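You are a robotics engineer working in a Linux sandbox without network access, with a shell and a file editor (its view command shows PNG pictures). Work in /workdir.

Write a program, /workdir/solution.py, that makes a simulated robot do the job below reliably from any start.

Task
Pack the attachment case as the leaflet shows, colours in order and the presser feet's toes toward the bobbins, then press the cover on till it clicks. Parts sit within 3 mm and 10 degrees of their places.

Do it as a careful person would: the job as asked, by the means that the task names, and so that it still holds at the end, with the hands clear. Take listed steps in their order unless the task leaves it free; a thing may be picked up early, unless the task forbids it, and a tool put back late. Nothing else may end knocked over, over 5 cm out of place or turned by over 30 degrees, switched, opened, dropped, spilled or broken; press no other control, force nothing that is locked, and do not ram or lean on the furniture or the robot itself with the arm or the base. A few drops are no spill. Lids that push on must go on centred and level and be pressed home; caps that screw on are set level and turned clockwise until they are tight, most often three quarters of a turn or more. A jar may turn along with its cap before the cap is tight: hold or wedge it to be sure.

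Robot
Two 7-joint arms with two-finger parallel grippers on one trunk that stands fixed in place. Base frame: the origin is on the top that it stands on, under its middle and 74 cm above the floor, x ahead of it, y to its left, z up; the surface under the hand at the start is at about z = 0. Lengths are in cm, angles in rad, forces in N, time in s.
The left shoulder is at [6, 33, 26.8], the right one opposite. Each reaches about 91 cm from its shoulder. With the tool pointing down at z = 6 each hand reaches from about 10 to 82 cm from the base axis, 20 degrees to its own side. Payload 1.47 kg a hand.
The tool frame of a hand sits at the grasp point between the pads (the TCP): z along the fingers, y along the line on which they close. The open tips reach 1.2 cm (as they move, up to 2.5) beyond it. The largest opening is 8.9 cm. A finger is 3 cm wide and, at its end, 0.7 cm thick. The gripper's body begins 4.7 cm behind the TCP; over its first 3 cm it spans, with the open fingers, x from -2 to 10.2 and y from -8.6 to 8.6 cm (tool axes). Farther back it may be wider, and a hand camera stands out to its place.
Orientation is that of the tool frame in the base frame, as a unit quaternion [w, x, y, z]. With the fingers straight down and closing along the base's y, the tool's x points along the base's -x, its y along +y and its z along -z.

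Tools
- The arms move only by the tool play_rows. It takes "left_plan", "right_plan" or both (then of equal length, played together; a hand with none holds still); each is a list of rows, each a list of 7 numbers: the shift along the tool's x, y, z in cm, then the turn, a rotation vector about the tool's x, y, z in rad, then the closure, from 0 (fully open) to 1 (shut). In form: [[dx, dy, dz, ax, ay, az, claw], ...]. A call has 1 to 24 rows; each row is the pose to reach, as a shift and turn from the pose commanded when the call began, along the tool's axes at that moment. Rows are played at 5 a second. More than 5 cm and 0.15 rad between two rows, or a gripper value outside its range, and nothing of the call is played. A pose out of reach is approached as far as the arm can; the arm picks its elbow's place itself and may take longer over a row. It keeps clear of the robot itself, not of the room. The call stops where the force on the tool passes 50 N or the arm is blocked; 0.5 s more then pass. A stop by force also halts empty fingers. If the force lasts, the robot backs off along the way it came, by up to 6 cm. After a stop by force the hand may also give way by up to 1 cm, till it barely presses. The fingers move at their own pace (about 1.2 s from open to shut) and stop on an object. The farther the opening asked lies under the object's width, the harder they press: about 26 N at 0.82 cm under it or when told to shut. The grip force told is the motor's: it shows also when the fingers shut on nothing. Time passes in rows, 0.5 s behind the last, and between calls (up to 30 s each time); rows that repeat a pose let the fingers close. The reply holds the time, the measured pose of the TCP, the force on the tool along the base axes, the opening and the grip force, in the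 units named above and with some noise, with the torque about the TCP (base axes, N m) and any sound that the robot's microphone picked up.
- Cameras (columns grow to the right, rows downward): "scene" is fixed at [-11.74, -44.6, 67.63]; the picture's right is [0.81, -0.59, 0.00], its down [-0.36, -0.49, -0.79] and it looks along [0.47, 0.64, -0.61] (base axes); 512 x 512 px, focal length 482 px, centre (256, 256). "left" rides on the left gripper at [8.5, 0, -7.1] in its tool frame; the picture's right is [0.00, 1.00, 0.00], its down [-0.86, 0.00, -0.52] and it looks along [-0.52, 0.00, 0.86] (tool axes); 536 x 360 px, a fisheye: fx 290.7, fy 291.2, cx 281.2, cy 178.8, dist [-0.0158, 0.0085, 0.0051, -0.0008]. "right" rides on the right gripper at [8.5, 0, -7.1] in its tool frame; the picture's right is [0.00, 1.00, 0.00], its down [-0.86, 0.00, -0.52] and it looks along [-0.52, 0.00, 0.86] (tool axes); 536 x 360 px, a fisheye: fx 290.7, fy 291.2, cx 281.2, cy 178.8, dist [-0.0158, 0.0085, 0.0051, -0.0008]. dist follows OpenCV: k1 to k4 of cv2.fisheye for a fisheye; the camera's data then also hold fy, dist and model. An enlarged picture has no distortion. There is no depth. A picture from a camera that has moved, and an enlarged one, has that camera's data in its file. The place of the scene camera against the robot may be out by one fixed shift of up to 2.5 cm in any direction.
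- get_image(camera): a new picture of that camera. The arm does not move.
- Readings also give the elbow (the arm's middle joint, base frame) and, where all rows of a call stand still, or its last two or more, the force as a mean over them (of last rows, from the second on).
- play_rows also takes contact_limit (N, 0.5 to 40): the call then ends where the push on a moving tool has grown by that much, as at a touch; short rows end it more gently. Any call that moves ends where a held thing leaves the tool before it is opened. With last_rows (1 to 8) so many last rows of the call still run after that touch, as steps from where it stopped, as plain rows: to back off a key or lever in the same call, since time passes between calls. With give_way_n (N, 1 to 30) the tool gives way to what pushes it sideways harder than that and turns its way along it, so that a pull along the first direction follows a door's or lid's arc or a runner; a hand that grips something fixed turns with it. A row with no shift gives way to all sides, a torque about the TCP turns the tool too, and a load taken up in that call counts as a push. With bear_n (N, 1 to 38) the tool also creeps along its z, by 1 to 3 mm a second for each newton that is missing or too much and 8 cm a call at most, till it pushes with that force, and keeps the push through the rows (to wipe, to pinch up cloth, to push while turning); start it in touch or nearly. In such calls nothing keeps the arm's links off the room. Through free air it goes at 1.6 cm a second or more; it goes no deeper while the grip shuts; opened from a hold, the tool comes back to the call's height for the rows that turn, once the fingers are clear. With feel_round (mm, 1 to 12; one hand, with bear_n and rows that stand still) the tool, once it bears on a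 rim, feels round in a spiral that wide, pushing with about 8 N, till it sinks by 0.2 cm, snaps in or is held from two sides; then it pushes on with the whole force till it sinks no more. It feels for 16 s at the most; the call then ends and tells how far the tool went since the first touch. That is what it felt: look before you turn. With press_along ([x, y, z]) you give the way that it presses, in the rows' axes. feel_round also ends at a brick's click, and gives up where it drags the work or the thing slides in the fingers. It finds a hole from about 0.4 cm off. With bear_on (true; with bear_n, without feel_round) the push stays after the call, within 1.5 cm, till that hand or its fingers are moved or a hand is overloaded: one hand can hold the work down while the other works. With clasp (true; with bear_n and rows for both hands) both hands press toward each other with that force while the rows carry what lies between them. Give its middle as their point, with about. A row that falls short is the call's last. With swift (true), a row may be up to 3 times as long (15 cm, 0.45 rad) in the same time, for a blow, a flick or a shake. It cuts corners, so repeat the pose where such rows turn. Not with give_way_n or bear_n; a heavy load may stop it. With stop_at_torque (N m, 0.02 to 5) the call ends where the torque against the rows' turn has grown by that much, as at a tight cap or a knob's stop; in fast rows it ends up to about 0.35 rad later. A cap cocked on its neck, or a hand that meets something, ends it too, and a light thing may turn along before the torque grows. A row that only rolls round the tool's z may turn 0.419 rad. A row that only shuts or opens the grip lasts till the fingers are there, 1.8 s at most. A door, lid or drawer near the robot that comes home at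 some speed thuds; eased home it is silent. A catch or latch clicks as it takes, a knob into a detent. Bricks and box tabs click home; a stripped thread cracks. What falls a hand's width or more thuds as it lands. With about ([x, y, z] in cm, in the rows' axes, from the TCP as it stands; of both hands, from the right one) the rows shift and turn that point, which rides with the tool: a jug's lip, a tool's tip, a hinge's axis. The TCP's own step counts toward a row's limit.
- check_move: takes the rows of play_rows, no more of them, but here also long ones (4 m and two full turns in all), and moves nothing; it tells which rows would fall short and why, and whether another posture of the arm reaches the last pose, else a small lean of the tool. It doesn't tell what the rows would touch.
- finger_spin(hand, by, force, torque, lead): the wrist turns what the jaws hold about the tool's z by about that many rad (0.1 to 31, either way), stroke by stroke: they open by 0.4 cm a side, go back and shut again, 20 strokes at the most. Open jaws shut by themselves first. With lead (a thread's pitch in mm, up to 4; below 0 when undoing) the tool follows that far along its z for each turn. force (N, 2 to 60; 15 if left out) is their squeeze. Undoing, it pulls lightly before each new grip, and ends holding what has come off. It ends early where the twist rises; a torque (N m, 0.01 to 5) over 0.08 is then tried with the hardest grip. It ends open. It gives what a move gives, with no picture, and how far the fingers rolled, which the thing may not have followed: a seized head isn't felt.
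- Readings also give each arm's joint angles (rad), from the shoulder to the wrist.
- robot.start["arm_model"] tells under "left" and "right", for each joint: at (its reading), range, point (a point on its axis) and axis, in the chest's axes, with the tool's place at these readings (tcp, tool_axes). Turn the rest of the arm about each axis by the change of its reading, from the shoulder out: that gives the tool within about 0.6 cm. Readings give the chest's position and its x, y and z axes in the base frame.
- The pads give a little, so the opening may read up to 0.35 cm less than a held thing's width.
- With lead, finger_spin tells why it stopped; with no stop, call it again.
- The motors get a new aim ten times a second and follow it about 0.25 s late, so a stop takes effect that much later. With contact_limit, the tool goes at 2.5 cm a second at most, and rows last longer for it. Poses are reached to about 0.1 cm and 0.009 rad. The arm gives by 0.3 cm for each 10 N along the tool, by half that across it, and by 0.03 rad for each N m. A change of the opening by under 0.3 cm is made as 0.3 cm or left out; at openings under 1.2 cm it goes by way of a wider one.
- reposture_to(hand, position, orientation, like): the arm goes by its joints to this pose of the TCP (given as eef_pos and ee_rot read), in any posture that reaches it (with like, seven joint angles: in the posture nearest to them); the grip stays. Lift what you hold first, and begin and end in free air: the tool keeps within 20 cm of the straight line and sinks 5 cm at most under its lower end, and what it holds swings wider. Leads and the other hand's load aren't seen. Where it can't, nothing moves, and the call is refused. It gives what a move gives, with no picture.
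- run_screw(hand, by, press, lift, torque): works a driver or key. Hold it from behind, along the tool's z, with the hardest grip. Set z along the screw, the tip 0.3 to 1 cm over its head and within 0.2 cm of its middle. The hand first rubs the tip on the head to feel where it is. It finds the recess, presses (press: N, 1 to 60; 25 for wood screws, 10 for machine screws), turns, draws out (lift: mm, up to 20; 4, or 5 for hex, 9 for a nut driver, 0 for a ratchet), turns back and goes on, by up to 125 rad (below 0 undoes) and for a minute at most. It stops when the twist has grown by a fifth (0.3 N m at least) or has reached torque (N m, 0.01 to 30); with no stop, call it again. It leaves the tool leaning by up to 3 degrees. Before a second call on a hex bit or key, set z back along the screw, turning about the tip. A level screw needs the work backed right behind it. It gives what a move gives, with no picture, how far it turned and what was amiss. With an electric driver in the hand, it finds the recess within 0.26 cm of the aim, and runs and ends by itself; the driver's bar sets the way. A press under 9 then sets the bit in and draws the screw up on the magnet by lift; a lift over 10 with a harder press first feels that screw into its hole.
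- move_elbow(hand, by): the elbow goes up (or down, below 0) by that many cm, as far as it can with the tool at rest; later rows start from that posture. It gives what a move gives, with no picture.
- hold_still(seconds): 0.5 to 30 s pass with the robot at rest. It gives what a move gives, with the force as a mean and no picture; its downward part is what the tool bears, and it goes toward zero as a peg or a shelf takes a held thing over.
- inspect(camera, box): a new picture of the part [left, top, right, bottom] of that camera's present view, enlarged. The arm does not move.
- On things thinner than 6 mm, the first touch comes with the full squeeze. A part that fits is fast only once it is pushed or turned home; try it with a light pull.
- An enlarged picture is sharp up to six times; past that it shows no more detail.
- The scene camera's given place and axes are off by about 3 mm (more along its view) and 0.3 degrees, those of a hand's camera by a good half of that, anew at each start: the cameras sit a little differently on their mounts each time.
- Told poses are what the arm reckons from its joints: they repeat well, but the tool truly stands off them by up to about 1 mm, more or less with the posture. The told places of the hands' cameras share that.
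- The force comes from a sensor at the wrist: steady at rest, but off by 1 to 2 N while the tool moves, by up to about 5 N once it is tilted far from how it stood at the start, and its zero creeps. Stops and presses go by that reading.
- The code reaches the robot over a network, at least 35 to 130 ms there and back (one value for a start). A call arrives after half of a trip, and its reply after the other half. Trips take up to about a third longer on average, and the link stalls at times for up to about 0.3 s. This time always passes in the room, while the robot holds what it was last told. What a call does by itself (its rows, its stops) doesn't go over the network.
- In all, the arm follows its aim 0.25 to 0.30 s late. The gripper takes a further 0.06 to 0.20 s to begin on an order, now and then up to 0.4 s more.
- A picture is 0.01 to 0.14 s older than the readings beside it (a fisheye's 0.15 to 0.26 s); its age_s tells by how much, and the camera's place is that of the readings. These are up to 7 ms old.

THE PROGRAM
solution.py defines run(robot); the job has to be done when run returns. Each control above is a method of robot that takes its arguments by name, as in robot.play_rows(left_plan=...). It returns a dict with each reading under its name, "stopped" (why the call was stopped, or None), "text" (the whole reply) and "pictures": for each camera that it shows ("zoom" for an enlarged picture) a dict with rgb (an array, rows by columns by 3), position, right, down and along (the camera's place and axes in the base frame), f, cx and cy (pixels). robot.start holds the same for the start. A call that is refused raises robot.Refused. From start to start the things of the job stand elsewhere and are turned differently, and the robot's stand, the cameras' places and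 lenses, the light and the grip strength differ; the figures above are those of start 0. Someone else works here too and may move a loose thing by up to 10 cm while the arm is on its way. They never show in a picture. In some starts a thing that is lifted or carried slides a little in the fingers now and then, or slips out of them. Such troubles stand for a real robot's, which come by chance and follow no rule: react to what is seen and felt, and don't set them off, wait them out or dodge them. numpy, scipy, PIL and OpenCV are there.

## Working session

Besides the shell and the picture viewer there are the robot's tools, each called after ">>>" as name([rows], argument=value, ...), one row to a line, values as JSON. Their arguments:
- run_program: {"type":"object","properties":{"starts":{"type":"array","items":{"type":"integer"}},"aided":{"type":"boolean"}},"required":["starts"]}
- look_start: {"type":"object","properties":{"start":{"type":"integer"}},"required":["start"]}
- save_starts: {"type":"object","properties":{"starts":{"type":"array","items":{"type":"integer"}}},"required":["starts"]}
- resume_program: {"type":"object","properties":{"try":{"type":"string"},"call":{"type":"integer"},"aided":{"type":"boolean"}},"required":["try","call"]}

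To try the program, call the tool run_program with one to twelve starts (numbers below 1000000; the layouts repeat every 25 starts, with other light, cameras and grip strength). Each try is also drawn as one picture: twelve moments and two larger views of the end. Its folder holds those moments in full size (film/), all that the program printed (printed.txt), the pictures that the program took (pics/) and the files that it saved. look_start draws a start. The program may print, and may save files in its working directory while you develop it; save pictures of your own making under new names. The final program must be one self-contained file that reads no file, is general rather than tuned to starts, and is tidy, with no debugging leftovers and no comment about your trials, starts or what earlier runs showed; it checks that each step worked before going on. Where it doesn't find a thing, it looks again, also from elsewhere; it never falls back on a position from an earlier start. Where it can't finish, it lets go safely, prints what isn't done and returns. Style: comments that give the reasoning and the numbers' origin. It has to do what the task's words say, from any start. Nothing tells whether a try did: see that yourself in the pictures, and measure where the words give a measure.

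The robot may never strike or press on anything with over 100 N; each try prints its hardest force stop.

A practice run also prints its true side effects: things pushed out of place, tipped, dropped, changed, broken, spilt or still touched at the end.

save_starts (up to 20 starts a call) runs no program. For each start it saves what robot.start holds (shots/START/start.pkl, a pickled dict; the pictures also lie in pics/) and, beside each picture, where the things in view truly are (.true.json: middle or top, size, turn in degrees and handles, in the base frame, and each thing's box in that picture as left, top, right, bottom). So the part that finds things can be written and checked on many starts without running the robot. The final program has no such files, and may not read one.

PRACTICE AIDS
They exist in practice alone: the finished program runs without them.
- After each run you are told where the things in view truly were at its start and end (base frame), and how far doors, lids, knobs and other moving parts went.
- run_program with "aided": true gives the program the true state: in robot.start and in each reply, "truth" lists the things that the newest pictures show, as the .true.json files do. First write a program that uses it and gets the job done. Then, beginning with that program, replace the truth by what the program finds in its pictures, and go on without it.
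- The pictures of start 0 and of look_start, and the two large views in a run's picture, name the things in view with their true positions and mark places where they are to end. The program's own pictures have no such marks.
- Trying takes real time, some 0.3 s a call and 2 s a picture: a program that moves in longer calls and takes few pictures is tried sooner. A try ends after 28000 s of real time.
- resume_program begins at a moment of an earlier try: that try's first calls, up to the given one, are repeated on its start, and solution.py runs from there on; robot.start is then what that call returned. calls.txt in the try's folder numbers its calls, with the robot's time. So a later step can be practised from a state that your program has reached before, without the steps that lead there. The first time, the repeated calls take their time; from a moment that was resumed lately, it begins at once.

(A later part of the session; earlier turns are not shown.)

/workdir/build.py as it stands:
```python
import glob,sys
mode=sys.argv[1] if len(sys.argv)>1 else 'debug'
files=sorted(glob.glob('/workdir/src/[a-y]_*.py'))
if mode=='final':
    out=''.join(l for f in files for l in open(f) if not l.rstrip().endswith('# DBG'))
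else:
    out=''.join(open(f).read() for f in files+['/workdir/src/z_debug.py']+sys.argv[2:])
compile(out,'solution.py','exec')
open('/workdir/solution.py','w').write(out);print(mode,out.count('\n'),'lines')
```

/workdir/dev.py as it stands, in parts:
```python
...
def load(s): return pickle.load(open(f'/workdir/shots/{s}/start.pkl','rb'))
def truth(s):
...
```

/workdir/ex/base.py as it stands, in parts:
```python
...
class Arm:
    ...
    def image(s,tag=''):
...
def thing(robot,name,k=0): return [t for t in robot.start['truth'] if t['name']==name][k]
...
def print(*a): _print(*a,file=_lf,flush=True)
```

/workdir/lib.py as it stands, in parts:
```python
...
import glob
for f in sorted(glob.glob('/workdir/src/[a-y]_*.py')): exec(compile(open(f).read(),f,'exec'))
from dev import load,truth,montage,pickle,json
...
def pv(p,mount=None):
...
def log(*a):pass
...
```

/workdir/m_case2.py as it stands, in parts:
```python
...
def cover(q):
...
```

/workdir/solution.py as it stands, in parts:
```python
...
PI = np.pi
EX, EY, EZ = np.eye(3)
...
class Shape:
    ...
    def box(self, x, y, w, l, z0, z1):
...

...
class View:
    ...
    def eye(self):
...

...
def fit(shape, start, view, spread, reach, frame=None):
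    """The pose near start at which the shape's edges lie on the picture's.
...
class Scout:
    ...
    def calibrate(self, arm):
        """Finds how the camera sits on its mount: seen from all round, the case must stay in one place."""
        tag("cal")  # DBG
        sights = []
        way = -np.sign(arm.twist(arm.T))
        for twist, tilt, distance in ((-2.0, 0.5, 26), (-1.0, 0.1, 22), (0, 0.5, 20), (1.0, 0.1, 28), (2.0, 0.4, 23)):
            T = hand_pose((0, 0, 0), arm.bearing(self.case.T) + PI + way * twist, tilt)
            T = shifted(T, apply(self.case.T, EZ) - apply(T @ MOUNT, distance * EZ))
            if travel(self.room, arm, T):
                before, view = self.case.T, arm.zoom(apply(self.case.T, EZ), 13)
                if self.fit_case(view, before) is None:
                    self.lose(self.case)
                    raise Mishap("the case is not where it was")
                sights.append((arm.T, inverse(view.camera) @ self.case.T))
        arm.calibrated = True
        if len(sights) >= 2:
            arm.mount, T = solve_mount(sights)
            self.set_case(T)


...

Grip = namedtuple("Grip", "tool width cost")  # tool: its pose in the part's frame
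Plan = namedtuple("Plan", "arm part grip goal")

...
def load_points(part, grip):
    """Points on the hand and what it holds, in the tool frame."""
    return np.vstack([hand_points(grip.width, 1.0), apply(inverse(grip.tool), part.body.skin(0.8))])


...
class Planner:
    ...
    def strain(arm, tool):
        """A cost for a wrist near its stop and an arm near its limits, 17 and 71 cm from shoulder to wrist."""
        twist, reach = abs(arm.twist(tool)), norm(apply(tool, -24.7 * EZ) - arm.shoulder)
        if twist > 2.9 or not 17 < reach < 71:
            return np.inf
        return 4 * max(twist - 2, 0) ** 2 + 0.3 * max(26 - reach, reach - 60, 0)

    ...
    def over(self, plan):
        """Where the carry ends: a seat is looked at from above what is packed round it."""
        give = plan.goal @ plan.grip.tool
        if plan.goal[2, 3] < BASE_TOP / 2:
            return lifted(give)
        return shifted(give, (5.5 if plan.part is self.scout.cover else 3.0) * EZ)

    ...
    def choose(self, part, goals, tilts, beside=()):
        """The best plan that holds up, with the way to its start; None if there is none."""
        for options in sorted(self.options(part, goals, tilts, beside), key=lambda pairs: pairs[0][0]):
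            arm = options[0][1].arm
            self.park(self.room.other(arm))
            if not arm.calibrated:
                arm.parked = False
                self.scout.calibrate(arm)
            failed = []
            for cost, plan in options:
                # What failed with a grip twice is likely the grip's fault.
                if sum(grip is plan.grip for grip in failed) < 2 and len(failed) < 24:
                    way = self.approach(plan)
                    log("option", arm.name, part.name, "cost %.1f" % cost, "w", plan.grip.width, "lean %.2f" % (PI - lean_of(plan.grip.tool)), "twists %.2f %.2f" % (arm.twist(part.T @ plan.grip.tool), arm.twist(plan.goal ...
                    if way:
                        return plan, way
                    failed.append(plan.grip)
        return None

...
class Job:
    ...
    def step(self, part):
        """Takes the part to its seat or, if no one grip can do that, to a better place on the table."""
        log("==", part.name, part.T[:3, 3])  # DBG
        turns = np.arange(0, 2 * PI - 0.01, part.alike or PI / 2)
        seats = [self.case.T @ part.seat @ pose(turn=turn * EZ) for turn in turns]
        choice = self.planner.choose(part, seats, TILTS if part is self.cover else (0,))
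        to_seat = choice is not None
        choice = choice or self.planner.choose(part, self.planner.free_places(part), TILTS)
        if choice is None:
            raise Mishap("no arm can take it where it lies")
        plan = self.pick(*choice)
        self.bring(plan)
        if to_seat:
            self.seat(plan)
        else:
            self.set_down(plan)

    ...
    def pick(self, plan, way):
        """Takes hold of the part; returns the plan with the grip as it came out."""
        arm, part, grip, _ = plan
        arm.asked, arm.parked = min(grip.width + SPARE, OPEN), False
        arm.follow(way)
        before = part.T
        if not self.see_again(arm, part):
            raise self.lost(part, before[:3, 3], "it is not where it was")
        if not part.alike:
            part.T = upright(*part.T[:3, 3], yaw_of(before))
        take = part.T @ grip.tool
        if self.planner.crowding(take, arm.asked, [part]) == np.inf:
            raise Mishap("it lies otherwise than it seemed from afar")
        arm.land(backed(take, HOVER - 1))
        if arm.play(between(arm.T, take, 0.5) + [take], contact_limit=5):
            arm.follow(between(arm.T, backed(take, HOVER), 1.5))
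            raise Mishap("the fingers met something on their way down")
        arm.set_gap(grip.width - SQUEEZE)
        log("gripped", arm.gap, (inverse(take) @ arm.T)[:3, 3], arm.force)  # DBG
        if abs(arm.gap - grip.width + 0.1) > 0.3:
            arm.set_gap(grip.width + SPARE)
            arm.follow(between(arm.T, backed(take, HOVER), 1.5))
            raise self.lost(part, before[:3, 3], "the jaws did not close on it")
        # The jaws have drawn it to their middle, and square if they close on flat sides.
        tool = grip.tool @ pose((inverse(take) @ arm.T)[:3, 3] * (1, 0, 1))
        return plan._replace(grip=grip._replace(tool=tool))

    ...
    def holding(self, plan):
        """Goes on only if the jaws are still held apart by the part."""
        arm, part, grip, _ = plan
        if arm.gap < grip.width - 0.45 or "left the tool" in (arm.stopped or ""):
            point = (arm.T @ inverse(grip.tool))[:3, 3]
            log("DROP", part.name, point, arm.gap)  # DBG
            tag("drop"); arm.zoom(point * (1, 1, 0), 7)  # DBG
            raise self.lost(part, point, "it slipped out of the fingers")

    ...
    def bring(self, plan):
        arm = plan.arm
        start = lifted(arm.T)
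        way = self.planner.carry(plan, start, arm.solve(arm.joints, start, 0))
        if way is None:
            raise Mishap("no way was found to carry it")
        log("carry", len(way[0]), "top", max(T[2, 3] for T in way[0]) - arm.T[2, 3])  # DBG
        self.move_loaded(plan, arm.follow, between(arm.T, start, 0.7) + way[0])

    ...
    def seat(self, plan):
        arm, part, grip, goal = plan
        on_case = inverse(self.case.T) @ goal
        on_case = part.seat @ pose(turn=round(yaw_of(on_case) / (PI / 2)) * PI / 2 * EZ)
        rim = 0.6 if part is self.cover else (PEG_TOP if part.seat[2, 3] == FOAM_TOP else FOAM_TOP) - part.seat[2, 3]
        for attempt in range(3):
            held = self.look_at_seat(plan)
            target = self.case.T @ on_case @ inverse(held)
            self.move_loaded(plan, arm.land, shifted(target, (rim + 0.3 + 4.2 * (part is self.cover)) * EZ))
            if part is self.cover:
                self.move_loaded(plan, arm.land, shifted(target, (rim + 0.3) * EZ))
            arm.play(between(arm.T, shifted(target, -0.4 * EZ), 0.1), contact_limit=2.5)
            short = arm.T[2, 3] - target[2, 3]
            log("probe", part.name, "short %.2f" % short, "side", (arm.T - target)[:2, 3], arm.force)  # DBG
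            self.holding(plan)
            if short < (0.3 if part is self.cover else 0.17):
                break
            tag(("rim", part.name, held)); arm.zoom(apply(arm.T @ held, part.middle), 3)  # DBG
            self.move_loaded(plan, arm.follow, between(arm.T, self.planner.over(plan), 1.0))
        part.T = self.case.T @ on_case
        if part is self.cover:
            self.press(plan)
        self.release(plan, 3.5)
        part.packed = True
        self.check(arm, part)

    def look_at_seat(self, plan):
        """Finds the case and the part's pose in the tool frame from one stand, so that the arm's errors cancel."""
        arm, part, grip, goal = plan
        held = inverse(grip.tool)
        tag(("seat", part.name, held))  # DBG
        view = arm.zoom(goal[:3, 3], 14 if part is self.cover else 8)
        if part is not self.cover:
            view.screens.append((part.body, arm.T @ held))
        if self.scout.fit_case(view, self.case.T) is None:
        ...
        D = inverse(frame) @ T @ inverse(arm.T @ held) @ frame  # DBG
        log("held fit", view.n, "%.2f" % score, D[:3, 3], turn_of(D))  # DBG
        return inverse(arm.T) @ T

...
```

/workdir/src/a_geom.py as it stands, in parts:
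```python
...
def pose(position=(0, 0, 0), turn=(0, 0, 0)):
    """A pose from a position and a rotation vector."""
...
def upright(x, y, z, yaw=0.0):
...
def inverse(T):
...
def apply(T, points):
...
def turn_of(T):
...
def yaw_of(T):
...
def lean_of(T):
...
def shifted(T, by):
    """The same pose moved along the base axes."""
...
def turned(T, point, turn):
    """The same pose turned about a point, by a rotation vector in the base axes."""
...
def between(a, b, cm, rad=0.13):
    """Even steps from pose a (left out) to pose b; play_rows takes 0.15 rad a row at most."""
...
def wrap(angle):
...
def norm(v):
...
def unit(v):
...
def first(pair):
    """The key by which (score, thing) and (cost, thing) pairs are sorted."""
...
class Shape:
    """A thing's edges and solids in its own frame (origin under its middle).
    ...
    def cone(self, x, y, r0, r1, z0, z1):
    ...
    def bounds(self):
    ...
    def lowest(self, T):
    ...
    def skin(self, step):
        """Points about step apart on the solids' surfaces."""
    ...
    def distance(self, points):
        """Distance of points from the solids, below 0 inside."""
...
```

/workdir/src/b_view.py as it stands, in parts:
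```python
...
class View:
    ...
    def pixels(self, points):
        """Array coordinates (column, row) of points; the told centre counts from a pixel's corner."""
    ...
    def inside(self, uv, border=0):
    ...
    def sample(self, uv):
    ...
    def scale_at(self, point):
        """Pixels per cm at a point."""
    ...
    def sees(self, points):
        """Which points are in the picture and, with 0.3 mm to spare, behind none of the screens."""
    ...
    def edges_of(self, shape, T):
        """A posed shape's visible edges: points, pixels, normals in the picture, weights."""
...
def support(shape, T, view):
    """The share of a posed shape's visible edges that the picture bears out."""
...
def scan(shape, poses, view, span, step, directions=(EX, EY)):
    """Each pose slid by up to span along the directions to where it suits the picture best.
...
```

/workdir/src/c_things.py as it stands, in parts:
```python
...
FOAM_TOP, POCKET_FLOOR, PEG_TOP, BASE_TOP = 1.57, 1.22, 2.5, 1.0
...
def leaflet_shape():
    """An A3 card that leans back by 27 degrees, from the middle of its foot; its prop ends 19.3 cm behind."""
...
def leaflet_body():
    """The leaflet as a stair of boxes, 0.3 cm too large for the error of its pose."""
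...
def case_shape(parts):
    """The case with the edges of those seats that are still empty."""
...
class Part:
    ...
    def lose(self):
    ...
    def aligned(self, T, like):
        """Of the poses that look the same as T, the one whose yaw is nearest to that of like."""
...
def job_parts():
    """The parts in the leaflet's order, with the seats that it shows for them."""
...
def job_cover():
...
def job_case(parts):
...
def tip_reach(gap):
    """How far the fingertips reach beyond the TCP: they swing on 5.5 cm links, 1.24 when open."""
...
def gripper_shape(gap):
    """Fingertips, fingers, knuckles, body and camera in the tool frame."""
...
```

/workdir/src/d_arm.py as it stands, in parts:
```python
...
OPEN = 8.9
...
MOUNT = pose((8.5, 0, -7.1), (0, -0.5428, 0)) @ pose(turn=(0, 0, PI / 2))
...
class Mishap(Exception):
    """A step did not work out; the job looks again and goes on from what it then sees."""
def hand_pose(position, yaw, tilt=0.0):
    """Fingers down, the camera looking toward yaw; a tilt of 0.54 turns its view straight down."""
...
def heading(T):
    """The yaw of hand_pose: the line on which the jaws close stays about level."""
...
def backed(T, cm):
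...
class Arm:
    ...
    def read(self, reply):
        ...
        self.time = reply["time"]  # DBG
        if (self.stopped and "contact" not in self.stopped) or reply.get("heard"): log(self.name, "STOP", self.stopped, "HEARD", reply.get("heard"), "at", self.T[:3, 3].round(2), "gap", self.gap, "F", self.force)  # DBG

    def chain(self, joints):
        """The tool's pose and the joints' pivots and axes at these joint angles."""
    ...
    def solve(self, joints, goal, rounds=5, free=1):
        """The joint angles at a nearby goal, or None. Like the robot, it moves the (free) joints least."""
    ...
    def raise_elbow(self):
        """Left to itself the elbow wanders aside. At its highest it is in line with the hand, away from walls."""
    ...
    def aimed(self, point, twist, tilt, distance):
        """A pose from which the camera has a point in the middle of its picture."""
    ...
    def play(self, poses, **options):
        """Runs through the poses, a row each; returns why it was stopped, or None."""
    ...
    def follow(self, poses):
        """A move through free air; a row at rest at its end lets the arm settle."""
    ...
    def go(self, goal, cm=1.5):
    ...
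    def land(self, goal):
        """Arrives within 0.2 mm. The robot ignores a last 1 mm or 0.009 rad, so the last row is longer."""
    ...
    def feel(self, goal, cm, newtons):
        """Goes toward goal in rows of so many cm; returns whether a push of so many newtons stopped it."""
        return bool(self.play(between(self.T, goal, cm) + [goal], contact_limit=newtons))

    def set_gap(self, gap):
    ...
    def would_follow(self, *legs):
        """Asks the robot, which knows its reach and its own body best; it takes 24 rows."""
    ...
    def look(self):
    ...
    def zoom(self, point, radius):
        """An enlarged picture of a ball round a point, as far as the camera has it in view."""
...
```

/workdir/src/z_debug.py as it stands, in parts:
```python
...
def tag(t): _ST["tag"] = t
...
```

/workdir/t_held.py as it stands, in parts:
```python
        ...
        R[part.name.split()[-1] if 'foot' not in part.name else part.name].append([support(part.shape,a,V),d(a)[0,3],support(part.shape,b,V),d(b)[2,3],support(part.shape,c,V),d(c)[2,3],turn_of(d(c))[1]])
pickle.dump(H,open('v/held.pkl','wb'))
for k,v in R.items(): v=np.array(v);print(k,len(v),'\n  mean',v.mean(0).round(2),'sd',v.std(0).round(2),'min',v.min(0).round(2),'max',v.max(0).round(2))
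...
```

```bash
cd /workdir && sed -i 's/"contact" not in self.stopped/"as was asked" not in self.stopped/' src/d_arm.py && cat > src/e_room.py <<'EOF'


# ----------------------------------------------------------------------------
# The room, and ways through it
# ----------------------------------------------------------------------------

LINK = 8.5  # kept free round the arm's middle line: 7 cm of housing and 1.5 to spare
ROW = 2.5  # cm a row in transit, which is 12 cm a second
CLEAR = 8.5  # fingertips this high pass over all that is loose; the cover is the tallest, with 7 cm
TALL = 27.0  # the leaflet's height; whatever else stands on the table is taken to be as tall
HIGH = 36.0  # a TCP this high clears it, wherever it stands
CELL, CORNER, CELLS = 0.5, np.array([-20, -110]), (240, 440)  # the grid of all maps; x runs down the rows


def cell_of(points):
    index = np.rint((points[..., :2] - CORNER) / CELL).astype(int)
    return np.clip(index[..., 0], 0, CELLS[0] - 1), np.clip(index[..., 1], 0, CELLS[1] - 1)


def cell_points(z):
    rows, columns = np.indices(CELLS)
    return np.dstack([rows * CELL + CORNER[0], columns * CELL + CORNER[1], np.full(CELLS, z)])


def disc(radius):
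    n = round(radius / CELL)
    return (np.hypot(*np.mgrid[-n:n + 1, -n:n + 1]) < n + 0.5).astype(np.uint8)


def opened(mask, radius):
    """The parts of a map's mask that hold a disc of this radius."""
    return cv2.morphologyEx(mask.astype(np.uint8), cv2.MORPH_OPEN, disc(radius)) > 0


def stand_shape():
    """The robot's own fixed parts: the mast with its plate, and the arms' columns."""
    shape = Shape(1)
    shape.cone(0, 0, 4.9, 4.9, 0, 7)
    shape.box(-3, 0, 18.6, 5, 0, 9.3)
    shape.box(-5, 0, 14.6, 5, 9.3, 60)
    for y in (-33, 33):
        shape.cone(6, y, 6.4, 6.4, 0, 18)
        shape.cone(6, y, 9.5, 9.5, 18, 34)
    return shape


@lru_cache(maxsize=None)
def hand_points(gap, step):
    """Points on the hand, at most step apart on its fingers."""
    bulk = Shape(1)
    bulk.box(7, 0, 7, 8, -10.5, -5.7)
    bulk.cone(0, 0, 7, 7, -18, -13)
    fingers = gripper_shape(gap).skin(step)
    coarse = gripper_shape(gap).skin(1.4)
    return np.vstack([fingers[fingers[:, 2] > -2], coarse[coarse[:, 2] <= -2], bulk.skin(1.4)])


def level_way(arm, start, joints, goal, bow, turning):
    """Poses a row apart on a line bowed sideways by bow; the wrist turns in the given part of it."""
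    t = np.linspace(0, 1, 41)
    a, b = start[:3, 3], goal[:3, 3]
    # A hand that only turns on the spot bows toward or away from the robot.
    aside = unit(np.cross(EZ, b - a + 0.5 * EY))
    points = a + np.outer(t, b - a) + bow * np.outer(np.sin(PI * t), aside)
    # The last joint tells which way round the wrist stands; it can't pass through pi.
    twist = arm.side * joints[6] + wrap(arm.twist(start) - arm.side * joints[6])
    done = np.interp(t, turning, (0, 1))
    bearing = np.unwrap(np.arctan2(*(points - arm.shoulder)[:, 1::-1].T))
    yaw = bearing + PI + twist + done * (arm.twist(goal) - twist)
    leans = [turn_of(inverse(hand_pose(a, heading(T))) @ T) for T in (start, goal)]
    lean = leans[0] + np.outer(done, leans[1] - leans[0])
    turn = np.hypot(np.diff(yaw), norm(np.diff(lean, axis=0)))
    rows = np.r_[0, np.cumsum(np.maximum(norm(np.diff(points, axis=0)) / ROW, turn / 0.13) + 1e-6)]
    at = np.linspace(0, rows[-1], int(rows[-1]) + 2)
    samples = np.array([np.interp(at, rows, column) for column in np.c_[points, yaw, lean].T]).T
    return np.array([hand_pose(s[:3], s[3]) @ pose(turn=s[4:]) for s in samples])


class Room:
    def __init__(self, arms, things):
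        self.arms, self.things = arms, things
        self.stand, self.leaflet, self.clutter = [(stand_shape(), np.eye(4))], [], []
        self.seen, self.bare = np.zeros(CELLS, bool), np.zeros(CELLS, bool)
        # Walls may stand just beyond what the arms now take up, until table is seen farther out.
        taken = np.vstack([self.balls(arm, arm.joints) for arm in arms])
        self.low, self.high = taken[:, :2].min(0) - LINK, taken[:, :2].max(0) + LINK
        self.low[0] = -np.inf

    @staticmethod
    def balls(arm, joints):
        """The arm's links, and two more balls for the hand."""
        return np.vstack([arm.links(joints), apply(arm.chain(joints)[0], [(3, 0, -8), (0, 0, -3)])])

    def other(self, arm):
        return next(a for a in self.arms if a is not arm)

    def bodies(self, but=()):
        loose = [(thing.body, thing.T) for thing in self.things if thing.T is not None and thing not in but]
        return self.stand + self.leaflet + self.clutter + loose

    def within_walls(self, points):
        """Distance of each point from the nearest wall."""
        return np.minimum(points[..., :2] - self.low, self.high - points[..., :2]).min(-1)

    def take_in(self, chart):
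        """Moves the walls out to the table's visible edge, less 3 cm of green glow on their feet."""
        self.seen |= chart.seen
        self.bare |= chart.table
        table = chart.main_table()[:, :2]
        if len(table):
            self.low, self.high = np.minimum(self.low, table.min(0) + 3), np.maximum(self.high, table.max(0) - 3)

    def mark_clutter(self):
        """Boxes over all that is larger than a part, was never seen as table, and isn't a known thing."""
        self.clutter, points, shape = [], cell_points(0), Shape(1)
        # Seen from above at a slant, a known thing hides up to 7 cm of table round it.
        self.bare |= self.heights((), 7) > 0
        # Behind x = 15 the robot's own body is in the pictures, and the table ends.
        unknown = opened(self.seen & ~self.bare & (self.within_walls(points) > 0) & (points[..., 0] > 15), 4)
        for row in range(0, CELLS[0], 8):
            ends = np.flatnonzero(np.diff(np.r_[0, unknown[row:row + 8].any(0), 0])) * CELL + CORNER[1]
            for y0, y1 in ends.reshape(-1, 2):
                shape.box((row + 4) * CELL + CORNER[0], (y0 + y1) / 2, 8 * CELL, y1 - y0, 0, TALL)
        self.clutter = [(shape, np.eye(4))] if shape.solids else []
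        log("clutter", len(shape.solids), shape.solids and shape.bounds)  # DBG

    def heights(self, but, margin):
        """A map of the highest thing within margin of each cell."""
        heights = np.zeros(CELLS, np.float32)
        solids = [apply(T, corners) for shape, T in self.bodies(but) for corners in shape.corners()]
        for solid in sorted(solids, key=lambda points: points[:, 2].max()):
            hull = cv2.convexHull(np.stack(cell_of(solid)[::-1], 1).astype(np.int32))
            cv2.fillConvexPoly(heights, hull, float(solid[:, 2].max()))
        return cv2.dilate(heights, disc(margin))

    def clearances(self, points, but):
        """Least distance of the points from the walls and from each body, up to 2 cm."""
        least = [min(self.within_walls(points).min(), 2.0)]
        for shape, T in self.bodies(but):
            local, (low, high) = apply(inverse(T), points), shape.bounds
            near = local[((local > low - 2) & (local < high + 2)).all(1)]
            least.append(shape.distance(near).min(initial=2.0) if len(near) else 2.0)
        return np.array(least)

    def elbow_room(self, arm, postures, alone):
        """Least distance of the arm's middle line from the walls, the table, the other arm and each tall thing.

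        If it is to be alone, only the other arm's shoulder counts: the rest can get out of the way.
        """
        balls, other = np.array([self.balls(arm, joints) for joints in postures]), self.other(arm)
        links, others = balls[:, :-2], self.balls(other, other.joints)[:1 if alone else None]
        gaps = [self.within_walls(links).min(), links[..., 2].min() - 1.5, norm(balls[..., None, :] - others).min() - 7]
        return np.array(gaps + [shape.distance(apply(inverse(T), links)).min() for shape, T in self.leaflet + self.clutter])

    def posture(self, arm, T):
        """The arm's joint angles at T, if it reaches there and has room; else None."""
        joints = arm.posture(T)
        return joints if joints is not None and self.elbow_room(arm, [joints], True).min() >= LINK else None

    def rollout(self, arm, joints, poses, alone=False):
        """The joint angles after the poses; None if the arm can't follow or would come near something."""
        postures = [joints]
        for T in poses:
            postures.append(arm.solve(postures[-1], T))
            if postures[-1] is None:
                return None
        # An arm that is close to something to begin with may need a little of its spare to get away.
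        least = np.minimum(self.elbow_room(arm, postures[:1], alone) - 0.7, LINK)
        return postures[-1] if (self.elbow_room(arm, postures, alone) >= least).all() else None

    def route(self, arm, start, joints, goal, points, floor, but=(), alone=False):
        """The poses of a way from start to goal and the joint angles at its end, or None.

        The hand's and its load's points stay above floor, and 1 cm above what they
        pass over; of the bowed ways and timings of the wrist's turn the lowest wins.
        """
        heights = np.maximum(self.heights(but, 1.5) + 1.0, floor)
        ways = []
        for bow, turning in product((0, 7, -7, 15, -15, 26, -26), ((0, 1), (0, 0.35), (0.65, 1), (0.35, 0.65))):
            poses = level_way(arm, start, joints, goal, bow, turning)
            placed = points @ poses[:, :3, :3].transpose(0, 2, 1) + poses[:, None, :3, 3]
            if self.within_walls(placed).min() < min(1, self.within_walls(placed[0]).min()):
                continue
            lift = np.maximum((heights[cell_of(placed)] - placed[..., 2]).max(1), 0)
            # The arm lags by a row or two and cuts corners, so it rises that much sooner.
            lift = maximum_filter1d(lift, 5, mode="nearest")
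            poses[:, 2, 3] += lift
            climb = 0.15 * lift.sum() + lift.max()
            ways.append((len(poses) + climb, poses))
            # A low way is taken at once; a high one only if there is no better.
            if climb < 8 and (way := self.checked(arm, joints, [start, *ways.pop()[1], goal], points, but, alone)):
                return way
        tries = (self.checked(arm, joints, [start, *poses, goal], points, but, alone) for _, poses in sorted(ways, key=first)[:8])
        return next(filter(None, tries), None)

    def checked(self, arm, joints, knots, points, but, alone):
        """The rows through the knots and the joint angles after them, if the way is sound."""
        # The map knows no overhangs, so the way down to the goal is checked against the bodies.
        if any(self.clearances(apply(T, points), but).min() < 0.1 for T in between(knots[-2], knots[-1], 3)):
            return None
        legs = [between(a, b, 1.4 * ROW, 0.14) for a, b in zip(knots, knots[1:]) if abs(a - b).max() > 0.002]
        poses = sum(legs, []) or knots[-1:]
        joints = self.rollout(arm, joints, poses, alone)
        return None if joints is None else (poses, joints)

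    def rise(self, arm):
        """Takes an empty hand out from among the things, so that it can open and turn freely."""
        lack = CLEAR - apply(arm.T, hand_points(round(arm.gap, 1), 1.0))[:, 2].min()
        if lack > 0.3:
            arm.go(shifted(arm.T, lack * EZ), ROW)

    def travel(self, arm, goal, floor=CLEAR):
        """Takes an empty hand, wide open, to goal if there is a way."""
        self.rise(arm)
        arm.raise_elbow()
        way = self.route(arm, arm.T, arm.joints, goal, hand_points(OPEN, 1.0), floor)
        if way is None or not arm.would_follow(way[0]):
            return False
        arm.asked, arm.parked = OPEN, False
        arm.follow(way[0])
        return True

    def park(self, arm):
        """Out of the other arm's way: high up, and as far to its own side as the walls allow."""
        for bearing, reach in product(arm.side * np.array([1.0, 0.6, 0.2, -0.1, -0.4]), (40, 32)):
            T = hand_pose(arm.shoulder * (1, 1, 0) + (reach * np.cos(bearing), reach * np.sin(bearing), HIGH), bearing + PI)
            if not arm.parked and self.posture(arm, T) is not None and self.travel(arm, T):
                arm.raise_elbow()
                arm.parked = True
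                log("parked", arm.name, bearing, reach)  # DBG
EOF
cat > src/f_find.py <<'EOF'


# ----------------------------------------------------------------------------
# Finding things in a picture
# ----------------------------------------------------------------------------

def tints(rgb):
    """Greenness, blueness and brightness as logarithms, so that shade changes only the last."""
    r, g, b = np.moveaxis(np.log(np.asarray(rgb, np.float32) + 3), -1, 0)
    return np.stack([g - (r + b) / 2, b - r, (r + g + b) / 3], -1)


def blurred(image, cm):
    return cv2.GaussianBlur(image.astype(np.float32), (0, 0), cm / CELL)


def peaks(points, strength, least):
    """The points of a map's peaks that are 2.5 cm apart or more, the strongest first."""
    top = (strength == cv2.dilate(strength, disc(2.5))) & (strength > least)
    return list(points[top][np.argsort(-strength[top])])


def silhouette(shape, T, view, grow=0.0):
    """The pixels that a posed shape covers, grown by so many cm."""
    mask = np.zeros(view.image.shape[:2], np.uint8)
    for corners in shape.corners():
        cv2.fillConvexPoly(mask, cv2.convexHull(np.rint(view.pixels(apply(T, corners))).astype(np.int32)), 1)
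    if grow:
        return cv2.distanceTransform(1 - mask, cv2.DIST_L2, 3) <= grow * view.scale_at(T[:3, 3])
    return mask > 0


class Chart:
    """A picture laid out on the grid, as if all it shows were at height z."""

    def __init__(self, view, z=0.0):
        self.view, self.points = view, cell_points(z)
        self.uv, ray = view.pixels(self.points).astype(np.float32), self.points - view.eye
        # Beyond 63 degrees from the vertical, things hide each other and smear out.
        self.seen = view.inside(self.uv, 3) & (norm(ray[..., :2]) < -2 * ray[..., 2])
        self.seen[self.seen] = view.sees(self.points[self.seen])
        self.tint = tints(self.laid_out(view.smooth))
        # The table is the commonest green: 0.06 to 0.13 of greenness, by light and camera.
        soft = blurred(self.tint, 0.6)
        greenish = soft[self.seen & (abs(soft[..., 0] - 0.11) < 0.07)]
        self.green = np.median(greenish, 0) if len(greenish) > 50 else np.array([0.1, 0, 4.5])
        self.table = self.seen & (norm((soft - self.green) / (0.04, 0.09, 0.7)) < 1)

    def laid_out(self, image):
        return cv2.remap(image.astype(np.float32), self.uv, None, cv2.INTER_LINEAR)

    @cached_property
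    def oddness(self):
        """How unlike the bare table round it each cell is (1 is clearly so), and how much of that there is."""
        bare = opened(self.table, 1.0)
        for _ in range(2):
            weight = blurred(bare, 2.0)
            around = blurred(self.tint * bare[..., None], 2.0) / (weight[..., None] + 1e-6)
            # These spreads are some three times the grain's and the soft shadows'.
            odd = norm((self.tint - around) / (0.05, 0.08, 0.17))
            bare &= odd < 1
        return odd, weight

    def empty_at(self, point):
        near = norm(self.points[..., :2] - point[:2]) < 1.2
        return (self.table & (self.oddness[0] < 0.7))[near].all()

    def specks(self, known):
        """Where something of a part's size lies on the table, other than the known (shape, pose) pairs."""
        odd, weight = self.oddness
        foreign = cv2.morphologyEx(((odd > 1) | (weight < 0.02) | ~self.seen).astype(np.uint8), cv2.MORPH_CLOSE, disc(0.5))
        # What holds a disc of 6 cm is too large for a part.
        explained = cv2.dilate(opened(foreign, 3.0).astype(np.uint8), disc(0.5)) > 0
        for shape, T in known:
            explained |= self.laid_out(silhouette(shape, T, self.view, 0.6)) > 0.5
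        strength = blurred(np.clip(odd - 0.6, 0, 1.5) * ~explained * self.seen, 0.7)
        return [point for point in peaks(self.points, strength, 0.3) if weight[cell_of(point)] > 0.15]

    def main_table(self):
        """The points of the largest stretch of bare table."""
        _, labels = cv2.connectedComponents(opened(self.table, 2.0).astype(np.uint8))
        sizes = np.bincount(labels[labels > 0], minlength=2)
        return self.points[labels == sizes[1:].argmax() + 1]


def match(evidence, weights, size, yaws):
    """Score and pose at which a pattern of weights(x, y) suits a map best; a full match scores 1."""
    n = round(size / CELL)
    x, y = np.mgrid[-n:n + 1, -n:n + 1] * CELL
    found = []
    for yaw in yaws:
        c, s = np.cos(yaw), np.sin(yaw)
        pattern = weights(c * x + s * y, c * y - s * x).astype(np.float32)
        score = cv2.filter2D(evidence.astype(np.float32), -1, pattern / abs(pattern).sum(), borderType=cv2.BORDER_CONSTANT)
        i, j = np.unravel_index(score.argmax(), CELLS)
        found.append((score[i, j], upright(*CORNER + np.array([i, j]) * CELL, 0, yaw)))
    return max(found, key=first)


def within(x, y, width, length):
    return (abs(x) < width / 2) & (abs(y) < length / 2)


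def spot_case(view, parts):
    """Score and rough pose of the case: dark foam on lighter table, broken by its pockets."""
    def weights(x, y):
        local = np.dstack([x, y, np.full_like(x, 1.8)])
        pockets = np.any([p.shape.distance(apply(inverse(p.seat), local)) < 0 for p in parts if not p.on_peg], 0)
        return 2.0 * within(x, y, 21, 14.6) - within(x, y, 24, 17.6) - 2.0 * pockets

    chart = Chart(view, FOAM_TOP)
    dark = np.clip((chart.green[2] - 0.35 - chart.tint[..., 2]) / 0.2, -1, 1) * chart.seen
    return match(dark, weights, 15, np.arange(72) * PI / 36)


def spot_cover(view):
    """Score and rough pose of the cover: a bar 0.6 bluer than the table, amid a shell 0.1 bluer."""
    def weights(x, y):
        return 6.0 * within(x, y, 7, 1.6) - (within(x, y, 12, 9) & ~within(x, y, 9, 4))

    chart = Chart(view, 6.5)
    _, blue, bright = np.moveaxis(blurred(chart.tint - chart.green, 0.3), -1, 0)
    evidence = 1.0 * (blue > 0.3) - ((abs(blue - 0.11) < 0.07) & (bright > -0.4))
    return match(evidence * chart.seen, weights, 8, np.arange(24) * PI / 24)


def spot_leaflet(charts, where):
    """Score and pose of the leaflet, from the line on which its face meets the table."""
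    def weights(x, y):
        return (1.0 * within(x, y - 1.25, 42, 2) - within(x, y + 1.25, 42, 2)
                - 4.0 * within(abs(x) - 23, y - 1.25, 3, 2))

    paper = [c.seen & ~c.table & (c.tint[..., 2] > c.green[2] - 0.25) for c in charts]
    evidence = sum(1.0 * p - c.table for p, c in zip(paper, charts)) / np.maximum(sum(c.seen for c in charts), 1)
    score, T = match(evidence * where, weights, 26, np.arange(144) * PI / 72)
    for reach in (1.5, 0.6):
        T = fit(leaflet_shape(), T, [chart.view for chart in charts], (0.5, 0.3, 0.01, 1e-4, 1e-4, 0.01), reach)
    return score, T


def strays(view, case, parts):
    """Where something lies on the case that is neither foam, pocket, peg nor a packed part."""
    def slab(part, z, more):
        kind, _, _, a, b, _, _ = part.shape.solids[0]
        shape = Shape(1)
        shape.solids.append((kind, 0, 0, a + more, b + more, z, z))
        return silhouette(shape, case @ part.seat, view)

    top, peg = Shape(1), Shape(1)
    top.box(0, 0, 19.2, 12.8, FOAM_TOP, FOAM_TOP)
    peg.cone(0, 0, 0.45, 0.45, 0, 1.1)
    foam, depth = silhouette(top, case, view), FOAM_TOP - POCKET_FLOOR
    floors, free = np.zeros_like(foam), np.ones_like(foam)
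    for part in parts:
        if part.packed:
            free &= ~silhouette(part.shape, case @ part.seat, view, 0.25)
        if part.on_peg:
            foam &= ~silhouette(peg, case @ part.seat, view)
        else:
            foam &= ~slab(part, depth, 0.25)
            floors |= slab(part, 0, -0.1) & slab(part, depth, -0.1)
    tint, odd = tints(view.smooth), np.zeros(foam.shape, np.float32)
    # The spreads are three times the grain's, which is coarser on the dark foam.
    for region, spread in ((foam & free, (0.1, 0.2, 0.45)), (floors & free, (0.08, 0.14, 0.5))):
        if region.any():
            odd[region] = np.clip(norm((tint[region] - np.median(tint[region], 0)) / spread) - 0.7, 0, 1)
    chart = Chart(view, FOAM_TOP + 0.6)
    odd = chart.laid_out(cv2.GaussianBlur(odd, (0, 0), 0.6 * view.scale_at(case[:3, 3])))
    return peaks(chart.points, odd * chart.seen, 0.15)


def hued(view, hue):
    """The pixels within 28 degrees of a hue; for None, those of bare metal or black."""
    h, saturation, value = cv2.split(cv2.cvtColor(view.smooth / 255, cv2.COLOR_RGB2HSV))
    # Table and metal stay under 0.2 of saturation, the coloured parts over 0.3; black is too grainy to tell.
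    coloured = (saturation > 0.25) & (value > 0.12)
    return ~coloured if hue is None else coloured & (abs((h - hue + 180) % 360 - 180) < 28)


def merit(part, T, view):
    """How well a picture shows a part at T: the support of its edges, if it has the right colour."""
    covered = silhouette(part.shape, T, view)
    share = hued(view, part.hue)[covered].mean() if covered.any() else 0
    return support(part.shape, T, view) * min(1, share / (0.85 if part.hue is None else 0.15)) ** 2


def lettering_suits(part, T, view):
    """Whether a pack shows letters on its top and on no other long face; its edges don't tell the faces apart."""
    for face in (EZ, -EZ, EY, -EY):
        line = apply(T, part.middle + face * np.ptp(part.shape.bounds, axis=0) / 2 + np.linspace(-1.7, 1.7, 70)[:, None] * EX)
        seen = view.sees(line)
        if (T[:3, :3] @ face) @ unit(view.eye - line[35]) > 0.3 and seen.sum() > 30:
            shade = np.log(view.sample(view.pixels(line)[None])[0].min(1) + 3)
            # Along a face's middle the shade ripples by 0.17 or more with letters, by under 0.08 without.
            if (abs(shade - gaussian_filter1d(shade, 6))[seen].mean() > 0.12) != (face[2] > 0):
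                return False
    return True


def locate(part, view, rough, span):
    """Merit and pose of a part that rests as at rough, but up to span away and, if it stands, turned any way."""
    def spun(T, yaws):
        return [turned(T, apply(T, part.middle), yaw * EZ) for yaw in yaws]

    stands = lean_of(rough) < 0.06
    coarse = np.arange(0, max(part.alike, 0.1) - 0.01, PI / 12) if stands else [0]
    fine = np.linspace(-0.15, 0.15, 7) if part.alike or not stands else [0]
    found = []
    for _, T in scan(part.shape, spun(rough, coarse), view, span, 0.14)[:3]:
        T = scan(part.shape, spun(T, fine), view, 0.25, 0.05)[0][1]
        T = fit(part.shape, T, [view], (0.1, 0.1, 0.02, 0.002, 0.002, max(fine) + 0.002), 0.06, pose(apply(T, part.middle)))
        found.append((merit(part, T, view), T))
    return max(found, key=first)


@lru_cache(maxsize=None)
def stances(part, propped):
    """The ways a part can lie on a level top: on the faces of its hull or, propped on something, any way up."""
    hull = ConvexHull(part.shape.hull)
    a, b, c = np.moveaxis(hull.points[hull.simplices], 1, 0)
    downs = hull.equations[np.argsort(-norm(np.cross(b - a, c - a))), :3]
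    if propped:
        # Steps of the golden angle spread 60 directions evenly over the sphere.
        z, angle = np.linspace(-0.98, 0.98, 60), 2.4 * np.arange(60)
        downs = np.vstack([downs, np.c_[np.sqrt(1 - z * z) * np.cos(angle), np.sqrt(1 - z * z) * np.sin(angle), z]])
    if part.round:
        downs = np.c_[norm(downs[:, :2]), 0 * downs[:, 0], -abs(downs[:, 2]) if part.on_peg else downs[:, 2]]
    elif part.alike == PI:
        downs = downs * np.where(downs[:, :1] + 0.3 * downs[:, 1:2] < 0, (-1, -1, 1), 1)
    kept = []
    for down in downs:
        if all(down @ other < np.cos(0.25) for other in kept):
            kept.append(down)
    turns = [unit(np.cross(down, -EZ) + 1e-9 * EY) * np.arccos(np.clip(-down[2], -1, 1)) for down in kept]
    poses = [pose(turn=turn) @ pose(-part.middle) for turn in turns]
    return [shifted(T, -part.shape.lowest(T) * EZ) for T in poses]


def tumbled(part, views, near, floor, propped=False):
    """Merit and pose of a part that lies any way up on a floor of about that height, within 1.5 cm of near."""
    found = []
    for view in views:
        guesses = [scan(part.shape, [upright(*near[:2], floor, yaw) @ stance for yaw in np.arange(24) * PI / 12], view, 1.5, 0.16)[:2]
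                   for stance in stances(part, propped)]
        for _, T in sorted(sum(guesses, []), key=first, reverse=True)[:12]:
            sight = unit(apply(T, part.middle) - view.eye)
            # One picture leaves the distance open, and with it the floor's height; a second one tells it.
            for other in (other for other in views if other is not view):
                T = scan(part.shape, [T], other, 1.8, 0.1, [sight])[0][1]
            spread = (0.15, 0.15, 0.15 if len(views) > 1 else 0.05, 0.12, 0.12, 0.15)
            for reach in (0.2, 0.08):
                T = fit(part.shape, T, views, spread, reach, pose(apply(T, part.middle)))
            score = np.mean([merit(part, T, v) * (1 if not part.lettered or lettering_suits(part, T, v) else 0.6) for v in views])
            found.append((score * (part.shape.lowest(T) > -0.4), T))
    return max(found, key=first)


def refine(shape, rough, view, span, turn):
    """Support and pose of a large flat thing that is within span (cm) and turn (rad) of rough."""
    poses = [rough @ pose(turn=angle * EZ) for angle in np.linspace(-turn, turn, 2 * round(turn / 0.03) + 1)]
    fits = [fit(shape, T, [view], (0.5, 0.5, 0.4, 0.01, 0.01, 0.03), 0.25)
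            for T in [rough] + [T for _, T in scan(shape, poses, view, span, 0.15)[:2]]]
    return max(((support(shape, T, view), T) for T in fits), key=first)
EOF
python - <<'EOF'
import sys
sys.path.insert(0,'/workdir')
import os; os.chdir('/workdir')
from lib import *
import collections
parts={p.name:p for p in job_parts()}
R=collections.defaultdict(list)
for p in pickle.load(open('v/held.pkl','rb')):
    if p['tag'][0]!='held':continue
    part=parts[p['tag'][1]];held=p['tag'][2];V=pv(p);T0=p['T']@held
    frame=p['T']@pose((0,0,tip_reach(p['gap'])))
    spin = 0.1 if part.round and part.alike else 0.004
    a=max((fit(part.shape,shifted(T0,frame[:3,0]*dx),[V],(0.15,0.08,0.01,0.004,0.006,spin),0.08,frame) for dx in(0,-.12,.12)),key=lambda T:support(part.shape,T,V))
    c=fit(part.shape,a,[V],(0.4,0.08,0.4,0.004,0.15,spin),0.05,frame)
    d=lambda T:inverse(frame)@T@inverse(T0)@frame
    R[part.name.split()[-1] if 'foot' not in part.name else part.name].append([V.edges_of(part.shape,a)[3].sum(),support(part.shape,a,V),d(a)[0,3],support(part.shape,c,V)-support(part.shape,a,V),d(c)[2,3],turn_of(d(c))[1]])
for k,v in R.items(): v=np.array(v);print(k,len(v),'mean',v.mean(0).round(2),'min',v.min(0).round(2),'max',v.max(0).round(2))
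EOF
```

```text
bobbin 22 mean [92.47  0.84  0.01  0.01  0.02 -0.01] min [82.73  0.75 -0.06 -0.01 -0.08 -0.03] max [104.08   0.91   0.12   0.08   0.12   0.  ]
zip foot 4 mean [162.17   0.72  -0.02   0.01   0.02   0.01] min [161.57   0.71  -0.03   0.    -0.    -0.  ] max [163.89   0.73   0.01   0.01   0.07   0.01]
gliding foot 3 mean [140.35   0.86   0.02   0.01  -0.05  -0.  ] min [137.95   0.84   0.01   0.01  -0.06  -0.01] max [143.69   0.88   0.03   0.02  -0.04   0.  ]
hemming foot 2 mean [138.92   0.75   0.03   0.08   0.09   0.  ] min [129.08   0.63  -0.04   0.    -0.02  -0.  ] max [148.76   0.87   0.09   0.17   0.2    0.01]
case 9 mean [120.92   0.86   0.     0.     0.01   0.  ] min [114.47   0.77  -0.03  -0.    -0.    -0.01] max [132.47   0.91   0.04   0.02   0.05   0.  ]
pack 12 mean [82.35  0.83 -0.03  0.04  0.01  0.01] min [69.25  0.52 -0.09 -0.   -0.02 -0.  ] max [89.96  0.95  0.04  0.26  0.16  0.04]
bottle 2 mean [122.82   0.79  -0.02   0.04   0.05   0.  ] min [121.05   0.76  -0.03   0.01   0.02  -0.  ] max [124.6    0.82  -0.     0.08   0.08   0.  ]
guide 4 mean [75.57  0.81 -0.03 -0.01 -0.   -0.01] min [73.73  0.77 -0.05 -0.11 -0.07 -0.03] max [77.85  0.82 -0.02  0.03  0.04 -0.  ]
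```

```bash
cd /workdir && cat > src/g_scout.py <<'EOF'


# ----------------------------------------------------------------------------
# Keeping track of where everything is
# ----------------------------------------------------------------------------

SURE, LIKELY = 0.6, 0.36  # merits: wrong shapes stay under the first, and few right ones under the second
NEARBY = 72  # the job's parts lie within this of the case; the winder's own bobbins, 80 cm off and more, don't


def solve_mount(sights):
    """The mount and the case's pose that suit all (tool pose, case in the camera's frame) pairs."""
    def errors(x):
        # Spreads: the mount's as described, the table's height, and one sight's scatter.
        terms = [x[:3] / 0.4, x[3:6] / 0.004, x[8:9] / 0.05]
        for tool, seen in sights:
            off = inverse(upright(*x[6:])) @ tool @ MOUNT @ pose(x[:3], x[3:6]) @ seen
            terms += [off[:3, 3] / 0.025, turn_of(off) / 0.0025]
        return np.concatenate(terms)

    case = sights[-1][0] @ MOUNT @ sights[-1][1]
    x = least_squares(errors, [0] * 6 + [*case[:2, 3], 0, yaw_of(case)], loss="soft_l1").x
    log("mount", len(sights), x, errors(x)[7:].reshape(-1, 6).std(0))  # DBG
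    return MOUNT @ pose(x[:3], x[3:6]), upright(*x[6:])


class Scout:
    def __init__(self, arms):
        self.arms = arms
        self.parts, self.cover = job_parts(), job_cover()
        self.case = job_case(self.parts)
        self.room = Room(arms, [self.case, self.cover, *self.parts])
        self.untouched = True  # until then all parts stand as they were laid out

    def missing(self, least=SURE):
        return [thing for thing in self.room.things if thing.merit < least]

    def on_case(self, point, margin=0.0):
        return self.case.T is not None and within(*apply(inverse(self.case.T), point)[:2], 21 + 2 * margin, 14.6 + 2 * margin)

    def seat_for(self, part, like):
        return part.aligned(self.case.T @ part.seat, like)

    def seated(self, part, T):
        """Whether no corner is 2 mm off its place: a pocket has 0.6 mm of play, and its rim is 3.5 mm up."""
        return norm(apply(T, part.shape.hull) - apply(self.seat_for(part, T), part.shape.hull)).max() < 0.2

    def screened(self, view, part, point):
        """The view, knowing what hides a part at a point. The cover hides nothing."""
        near = [t for t in (self.case, *self.parts) if t is not part and t.T is not None and t.body.distance(apply(inverse(t.T), point)) < 6]
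        view.screens[1:] = [(thing.body, thing.T) for thing in near]
        return view

    # --- places to look from

    def activate(self, arm):
        """Readies an arm for close work."""
        self.room.park(self.room.other(arm))
        arm.parked = False
        if not arm.calibrated and self.case.T is not None:
            self.calibrate(arm)

    def visit(self, lookouts):
        """Goes to one after another of those (arm, pose) pairs that it can reach, and yields the arm."""
        for arm, T in lookouts:
            if self.room.posture(arm, T) is not None:
                self.activate(arm)
                if self.room.travel(arm, T):
                    yield arm

    def by_turn(self):
        return sorted(self.arms, key=lambda arm: arm.parked)

    def around(self, point, distance):
        """Lookouts on a point from several sides, about 25 degrees off the vertical where that can be had."""
        return [(arm, arm.aimed(point, twist, tilt, distance)) for arm in self.by_turn()
                for tilt in (0.1, 0.5) for twist in (1.0, -1.0, 2.4, -2.4, 0)]

    def overview(self):
        """With a tilt of 0.3 a picture from up high spans about 1 m by 60 cm; three turns fill the circle."""
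        return [(arm, hand_pose((x, arm.side * y, HIGH), yaw, 0.3)) for x, y in ((34, 23), (44, 4), (24, 8), (50, 24), (32, 46))
                for arm in self.arms[::-1] for yaw in (PI, PI / 2, -PI / 2)]

    # --- looking for what is missing

    def survey(self):
        """The first look round, with both hands up high: it finds the walls, the leaflet and the things."""
        # The first two looks only turn the wrists, since the walls are not known yet.
        lookouts = [(arm, hand_pose((*arm.T[:2, 3], HIGH), PI, 0.2)) for arm in self.arms] + self.overview()
        charts, zoomed = [], []
        # Four looks at the least, so that walls and clutter are seen from both sides.
        while len(charts) < 4 or self.missing(SURE if len(charts) < 7 else LIKELY) or (len(charts) < 8 and not self.room.leaflet):
            reached = next((i for i, (arm, T) in enumerate(lookouts) if self.room.travel(arm, T, TALL + 3)), None)
            if reached is None:
                break
            charts.append(self.take_in(lookouts.pop(reached)[0], zoomed))
            if 4 <= len(charts) <= 8 and self.case.T is not None:
                # It stands by the case. Walls are as pale as paper, and the winder has a leaflet too.
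                points = charts[0].points
                score, T = spot_leaflet(charts, (self.room.within_walls(points) > 0) & (norm(points - self.case.place) < 45))
                self.room.leaflet = [(leaflet_body(), T)] if score > 0.65 else []
                log("leaflet", score, T[:2, 3], np.degrees(yaw_of(T)))  # DBG
        for thing in self.missing(LIKELY):
            thing.lose()
        log("survey", len(charts), self.room.low, self.room.high, *["\n   %s %.2f %s" % (t.name, t.merit, None if t.T is None else (t.T[:3, 3].round(2), round(np.degrees(yaw_of(t.T))))) for t in self.room.things])  # DBG
        for thing in self.room.things:
            thing.merit = float(thing.T is not None)
        self.room.mark_clutter()
        self.untouched = False

    def search(self, thing):
        """Looks for a thing round where it was last, then everywhere; returns whether it was found."""
        near = [] if thing.last_seen is None else self.around(thing.last_seen * (1, 1, 0), 30)
        rest = [lookout for arm in self.by_turn() for lookout in self.overview() if lookout[0] is arm]
        zoomed = []
        for lookouts, most in ((near, 4), (rest, None)):
            for arm in islice(self.visit(lookouts), most):
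                self.look_round(arm, zoomed)
                if thing.T is not None:
                    return True
        return False

    def look_round(self, arm, zoomed):
        """Takes in a picture, and has a close look at each part that turned up in it."""
        self.take_in(arm, zoomed)
        self.room.mark_clutter()
        for part in self.missing():
            if part.T is not None:
                self.study(part)

    def take_in(self, arm, zoomed):
        """Finds what is missing in one picture, with an enlarged one of each find; returns its chart."""
        tag("survey")  # DBG
        view = arm.look()
        table, chart = Chart(view), Chart(view, 0.8)
        self.room.take_in(table)
        for part in self.parts:
            if part.T is not None and not self.untouched and not part.packed and chart.empty_at(part.place):
                log("gone", part.name)  # DBG
                part.lose()
        specks = self.look_at_case(arm, view)
        self.look_at_cover(arm, view)
        known = [thing for thing in self.room.things if thing not in self.missing()]
        specks = chart.specks([(thing.body, thing.T) for thing in known]) + specks
        for speck in specks if self.case.T is not None else ():
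            wanted = [part for part in self.missing() if part in self.parts]
            if wanted and norm(speck - self.case.place) < NEARBY and sum(norm(speck - point) < 2.5 for point in zoomed) < 3:
                zoomed.append(speck)
                self.identify(arm, speck, wanted)
        return table

    def identify(self, arm, speck, wanted):
        """Tells which part a speck is. Parts that are known to be elsewhere compete too: they look much alike."""
        tag(("speck", speck))  # DBG
        view = self.screened(arm.zoom(speck, 4.5), None, speck) if not self.untouched else arm.zoom(speck, 4.5)
        floor = FOAM_TOP * self.on_case(speck)
        near = norm(np.indices(view.image.shape[1::-1]).T - view.pixels(speck)) < 1.5 * view.scale_at(speck)
        # Of two parts with one name, the one that is less sure gets the find.
        kinds = {part.name: part for part in sorted(self.parts, key=lambda p: p.merit, reverse=True)}.values()
        kinds = [part for part in kinds if hued(view, part.hue)[near].mean() > 0.06]
        finds = [(*locate(part, view, upright(*speck[:2], floor), 2.0), part) for part in kinds]
        if not self.untouched:
            finds += [(*tumbled(part, [view], speck, floor), part) for part in kinds if part in wanted]
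        log("speck", speck, *["%s %.2f" % (f[2].name, f[0]) for f in finds])  # DBG
        score, T, part = max(finds, key=first, default=(0, None, None))
        if part not in wanted or score < LIKELY / 2:
            return
        rivals = [p for p in self.parts if p.T is not None and norm(p.place - apply(T, part.middle)) < (2 if self.untouched else 0.8)]
        if score > max(p.merit for p in [part, *rivals]):
            for rival in rivals:
                rival.lose()
            # Once parts may have tumbled, one picture from afar is not enough to be sure.
            part.T, part.merit = T, score if self.untouched else score * SURE

    def study(self, part):
        """Two close looks from different sides tell how a part lies, and whether that is in its seat."""
        near, floor = part.place, FOAM_TOP * self.on_case(part.place)
        tag(("study", part.name, part.T))  # DBG
        views = [self.screened(arm.zoom(near, 4), part, near) for arm in islice(self.visit(self.around(near, 21)), 2)]
        part.lose()
        if not views:
            return
        score, T = tumbled(part, views, near, floor)
        if score < 0.7:
            # With so many more poses to choose from, some fit better by chance; hence the handicap.
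            propped = tumbled(part, views, near, floor, True)
            score, T = propped if propped[0] > score + 0.08 else (score, T)
        if part.on_peg and T[2, 2] < 0:
            T = turned(T, apply(T, part.middle), PI * T[:3, 0])
        log("study", part.name, len(views), "%.2f" % score, "at", apply(T, part.middle), "lean %.2f" % lean_of(T), "lowest %.2f" % part.shape.lowest(T))  # DBG
        if floor and self.in_seat(part, views, score - 0.05):
            return
        if score > 0.45:
            if abs(part.shape.lowest(T)) < 0.25:
                level = upright(*apply(T, part.middle)[:2], part.middle[2], yaw_of(T)) @ pose(-part.middle)
                T = level if lean_of(T) < 0.12 else shifted(T, -part.shape.lowest(T) * EZ)
            part.T, part.merit = T, 1.0

    def in_seat(self, part, views, least=0.55):
        """Whether the pictures show a part in its seat, with at least that merit; if so, it counts as packed."""
        seat = self.case.T @ part.seat
        T = fit(part.shape, seat, views, (0.15, 0.15, 0.1, 0.05, 0.05, 0.1), 0.12)
        score = np.mean([merit(part, T, view) * (not part.lettered or lettering_suits(part, T, view)) for view in views])
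        log("in seat", part.name, views[0].n, "%.2f" % score, (inverse(seat) @ T)[:3, 3].round(2), turn_of(inverse(seat) @ T).round(2), self.seated(part, T))  # DBG
        if score < max(least, 0.45) or not self.seated(part, T):
            return False
        part.T, part.merit, part.packed = seat, 1.0, True
        return True

    def see_again(self, arm, part):
        """A close look just before the grip: the part's exact pose, or None if it is not there."""
        if part is self.cover:
            return self.fit_cover(arm, part.T)
        tag(("pick", part.name, part.T))  # DBG
        view = self.screened(arm.zoom(part.place, 4), part, part.place)
        score, T = locate(part, view, part.T, 1.5)
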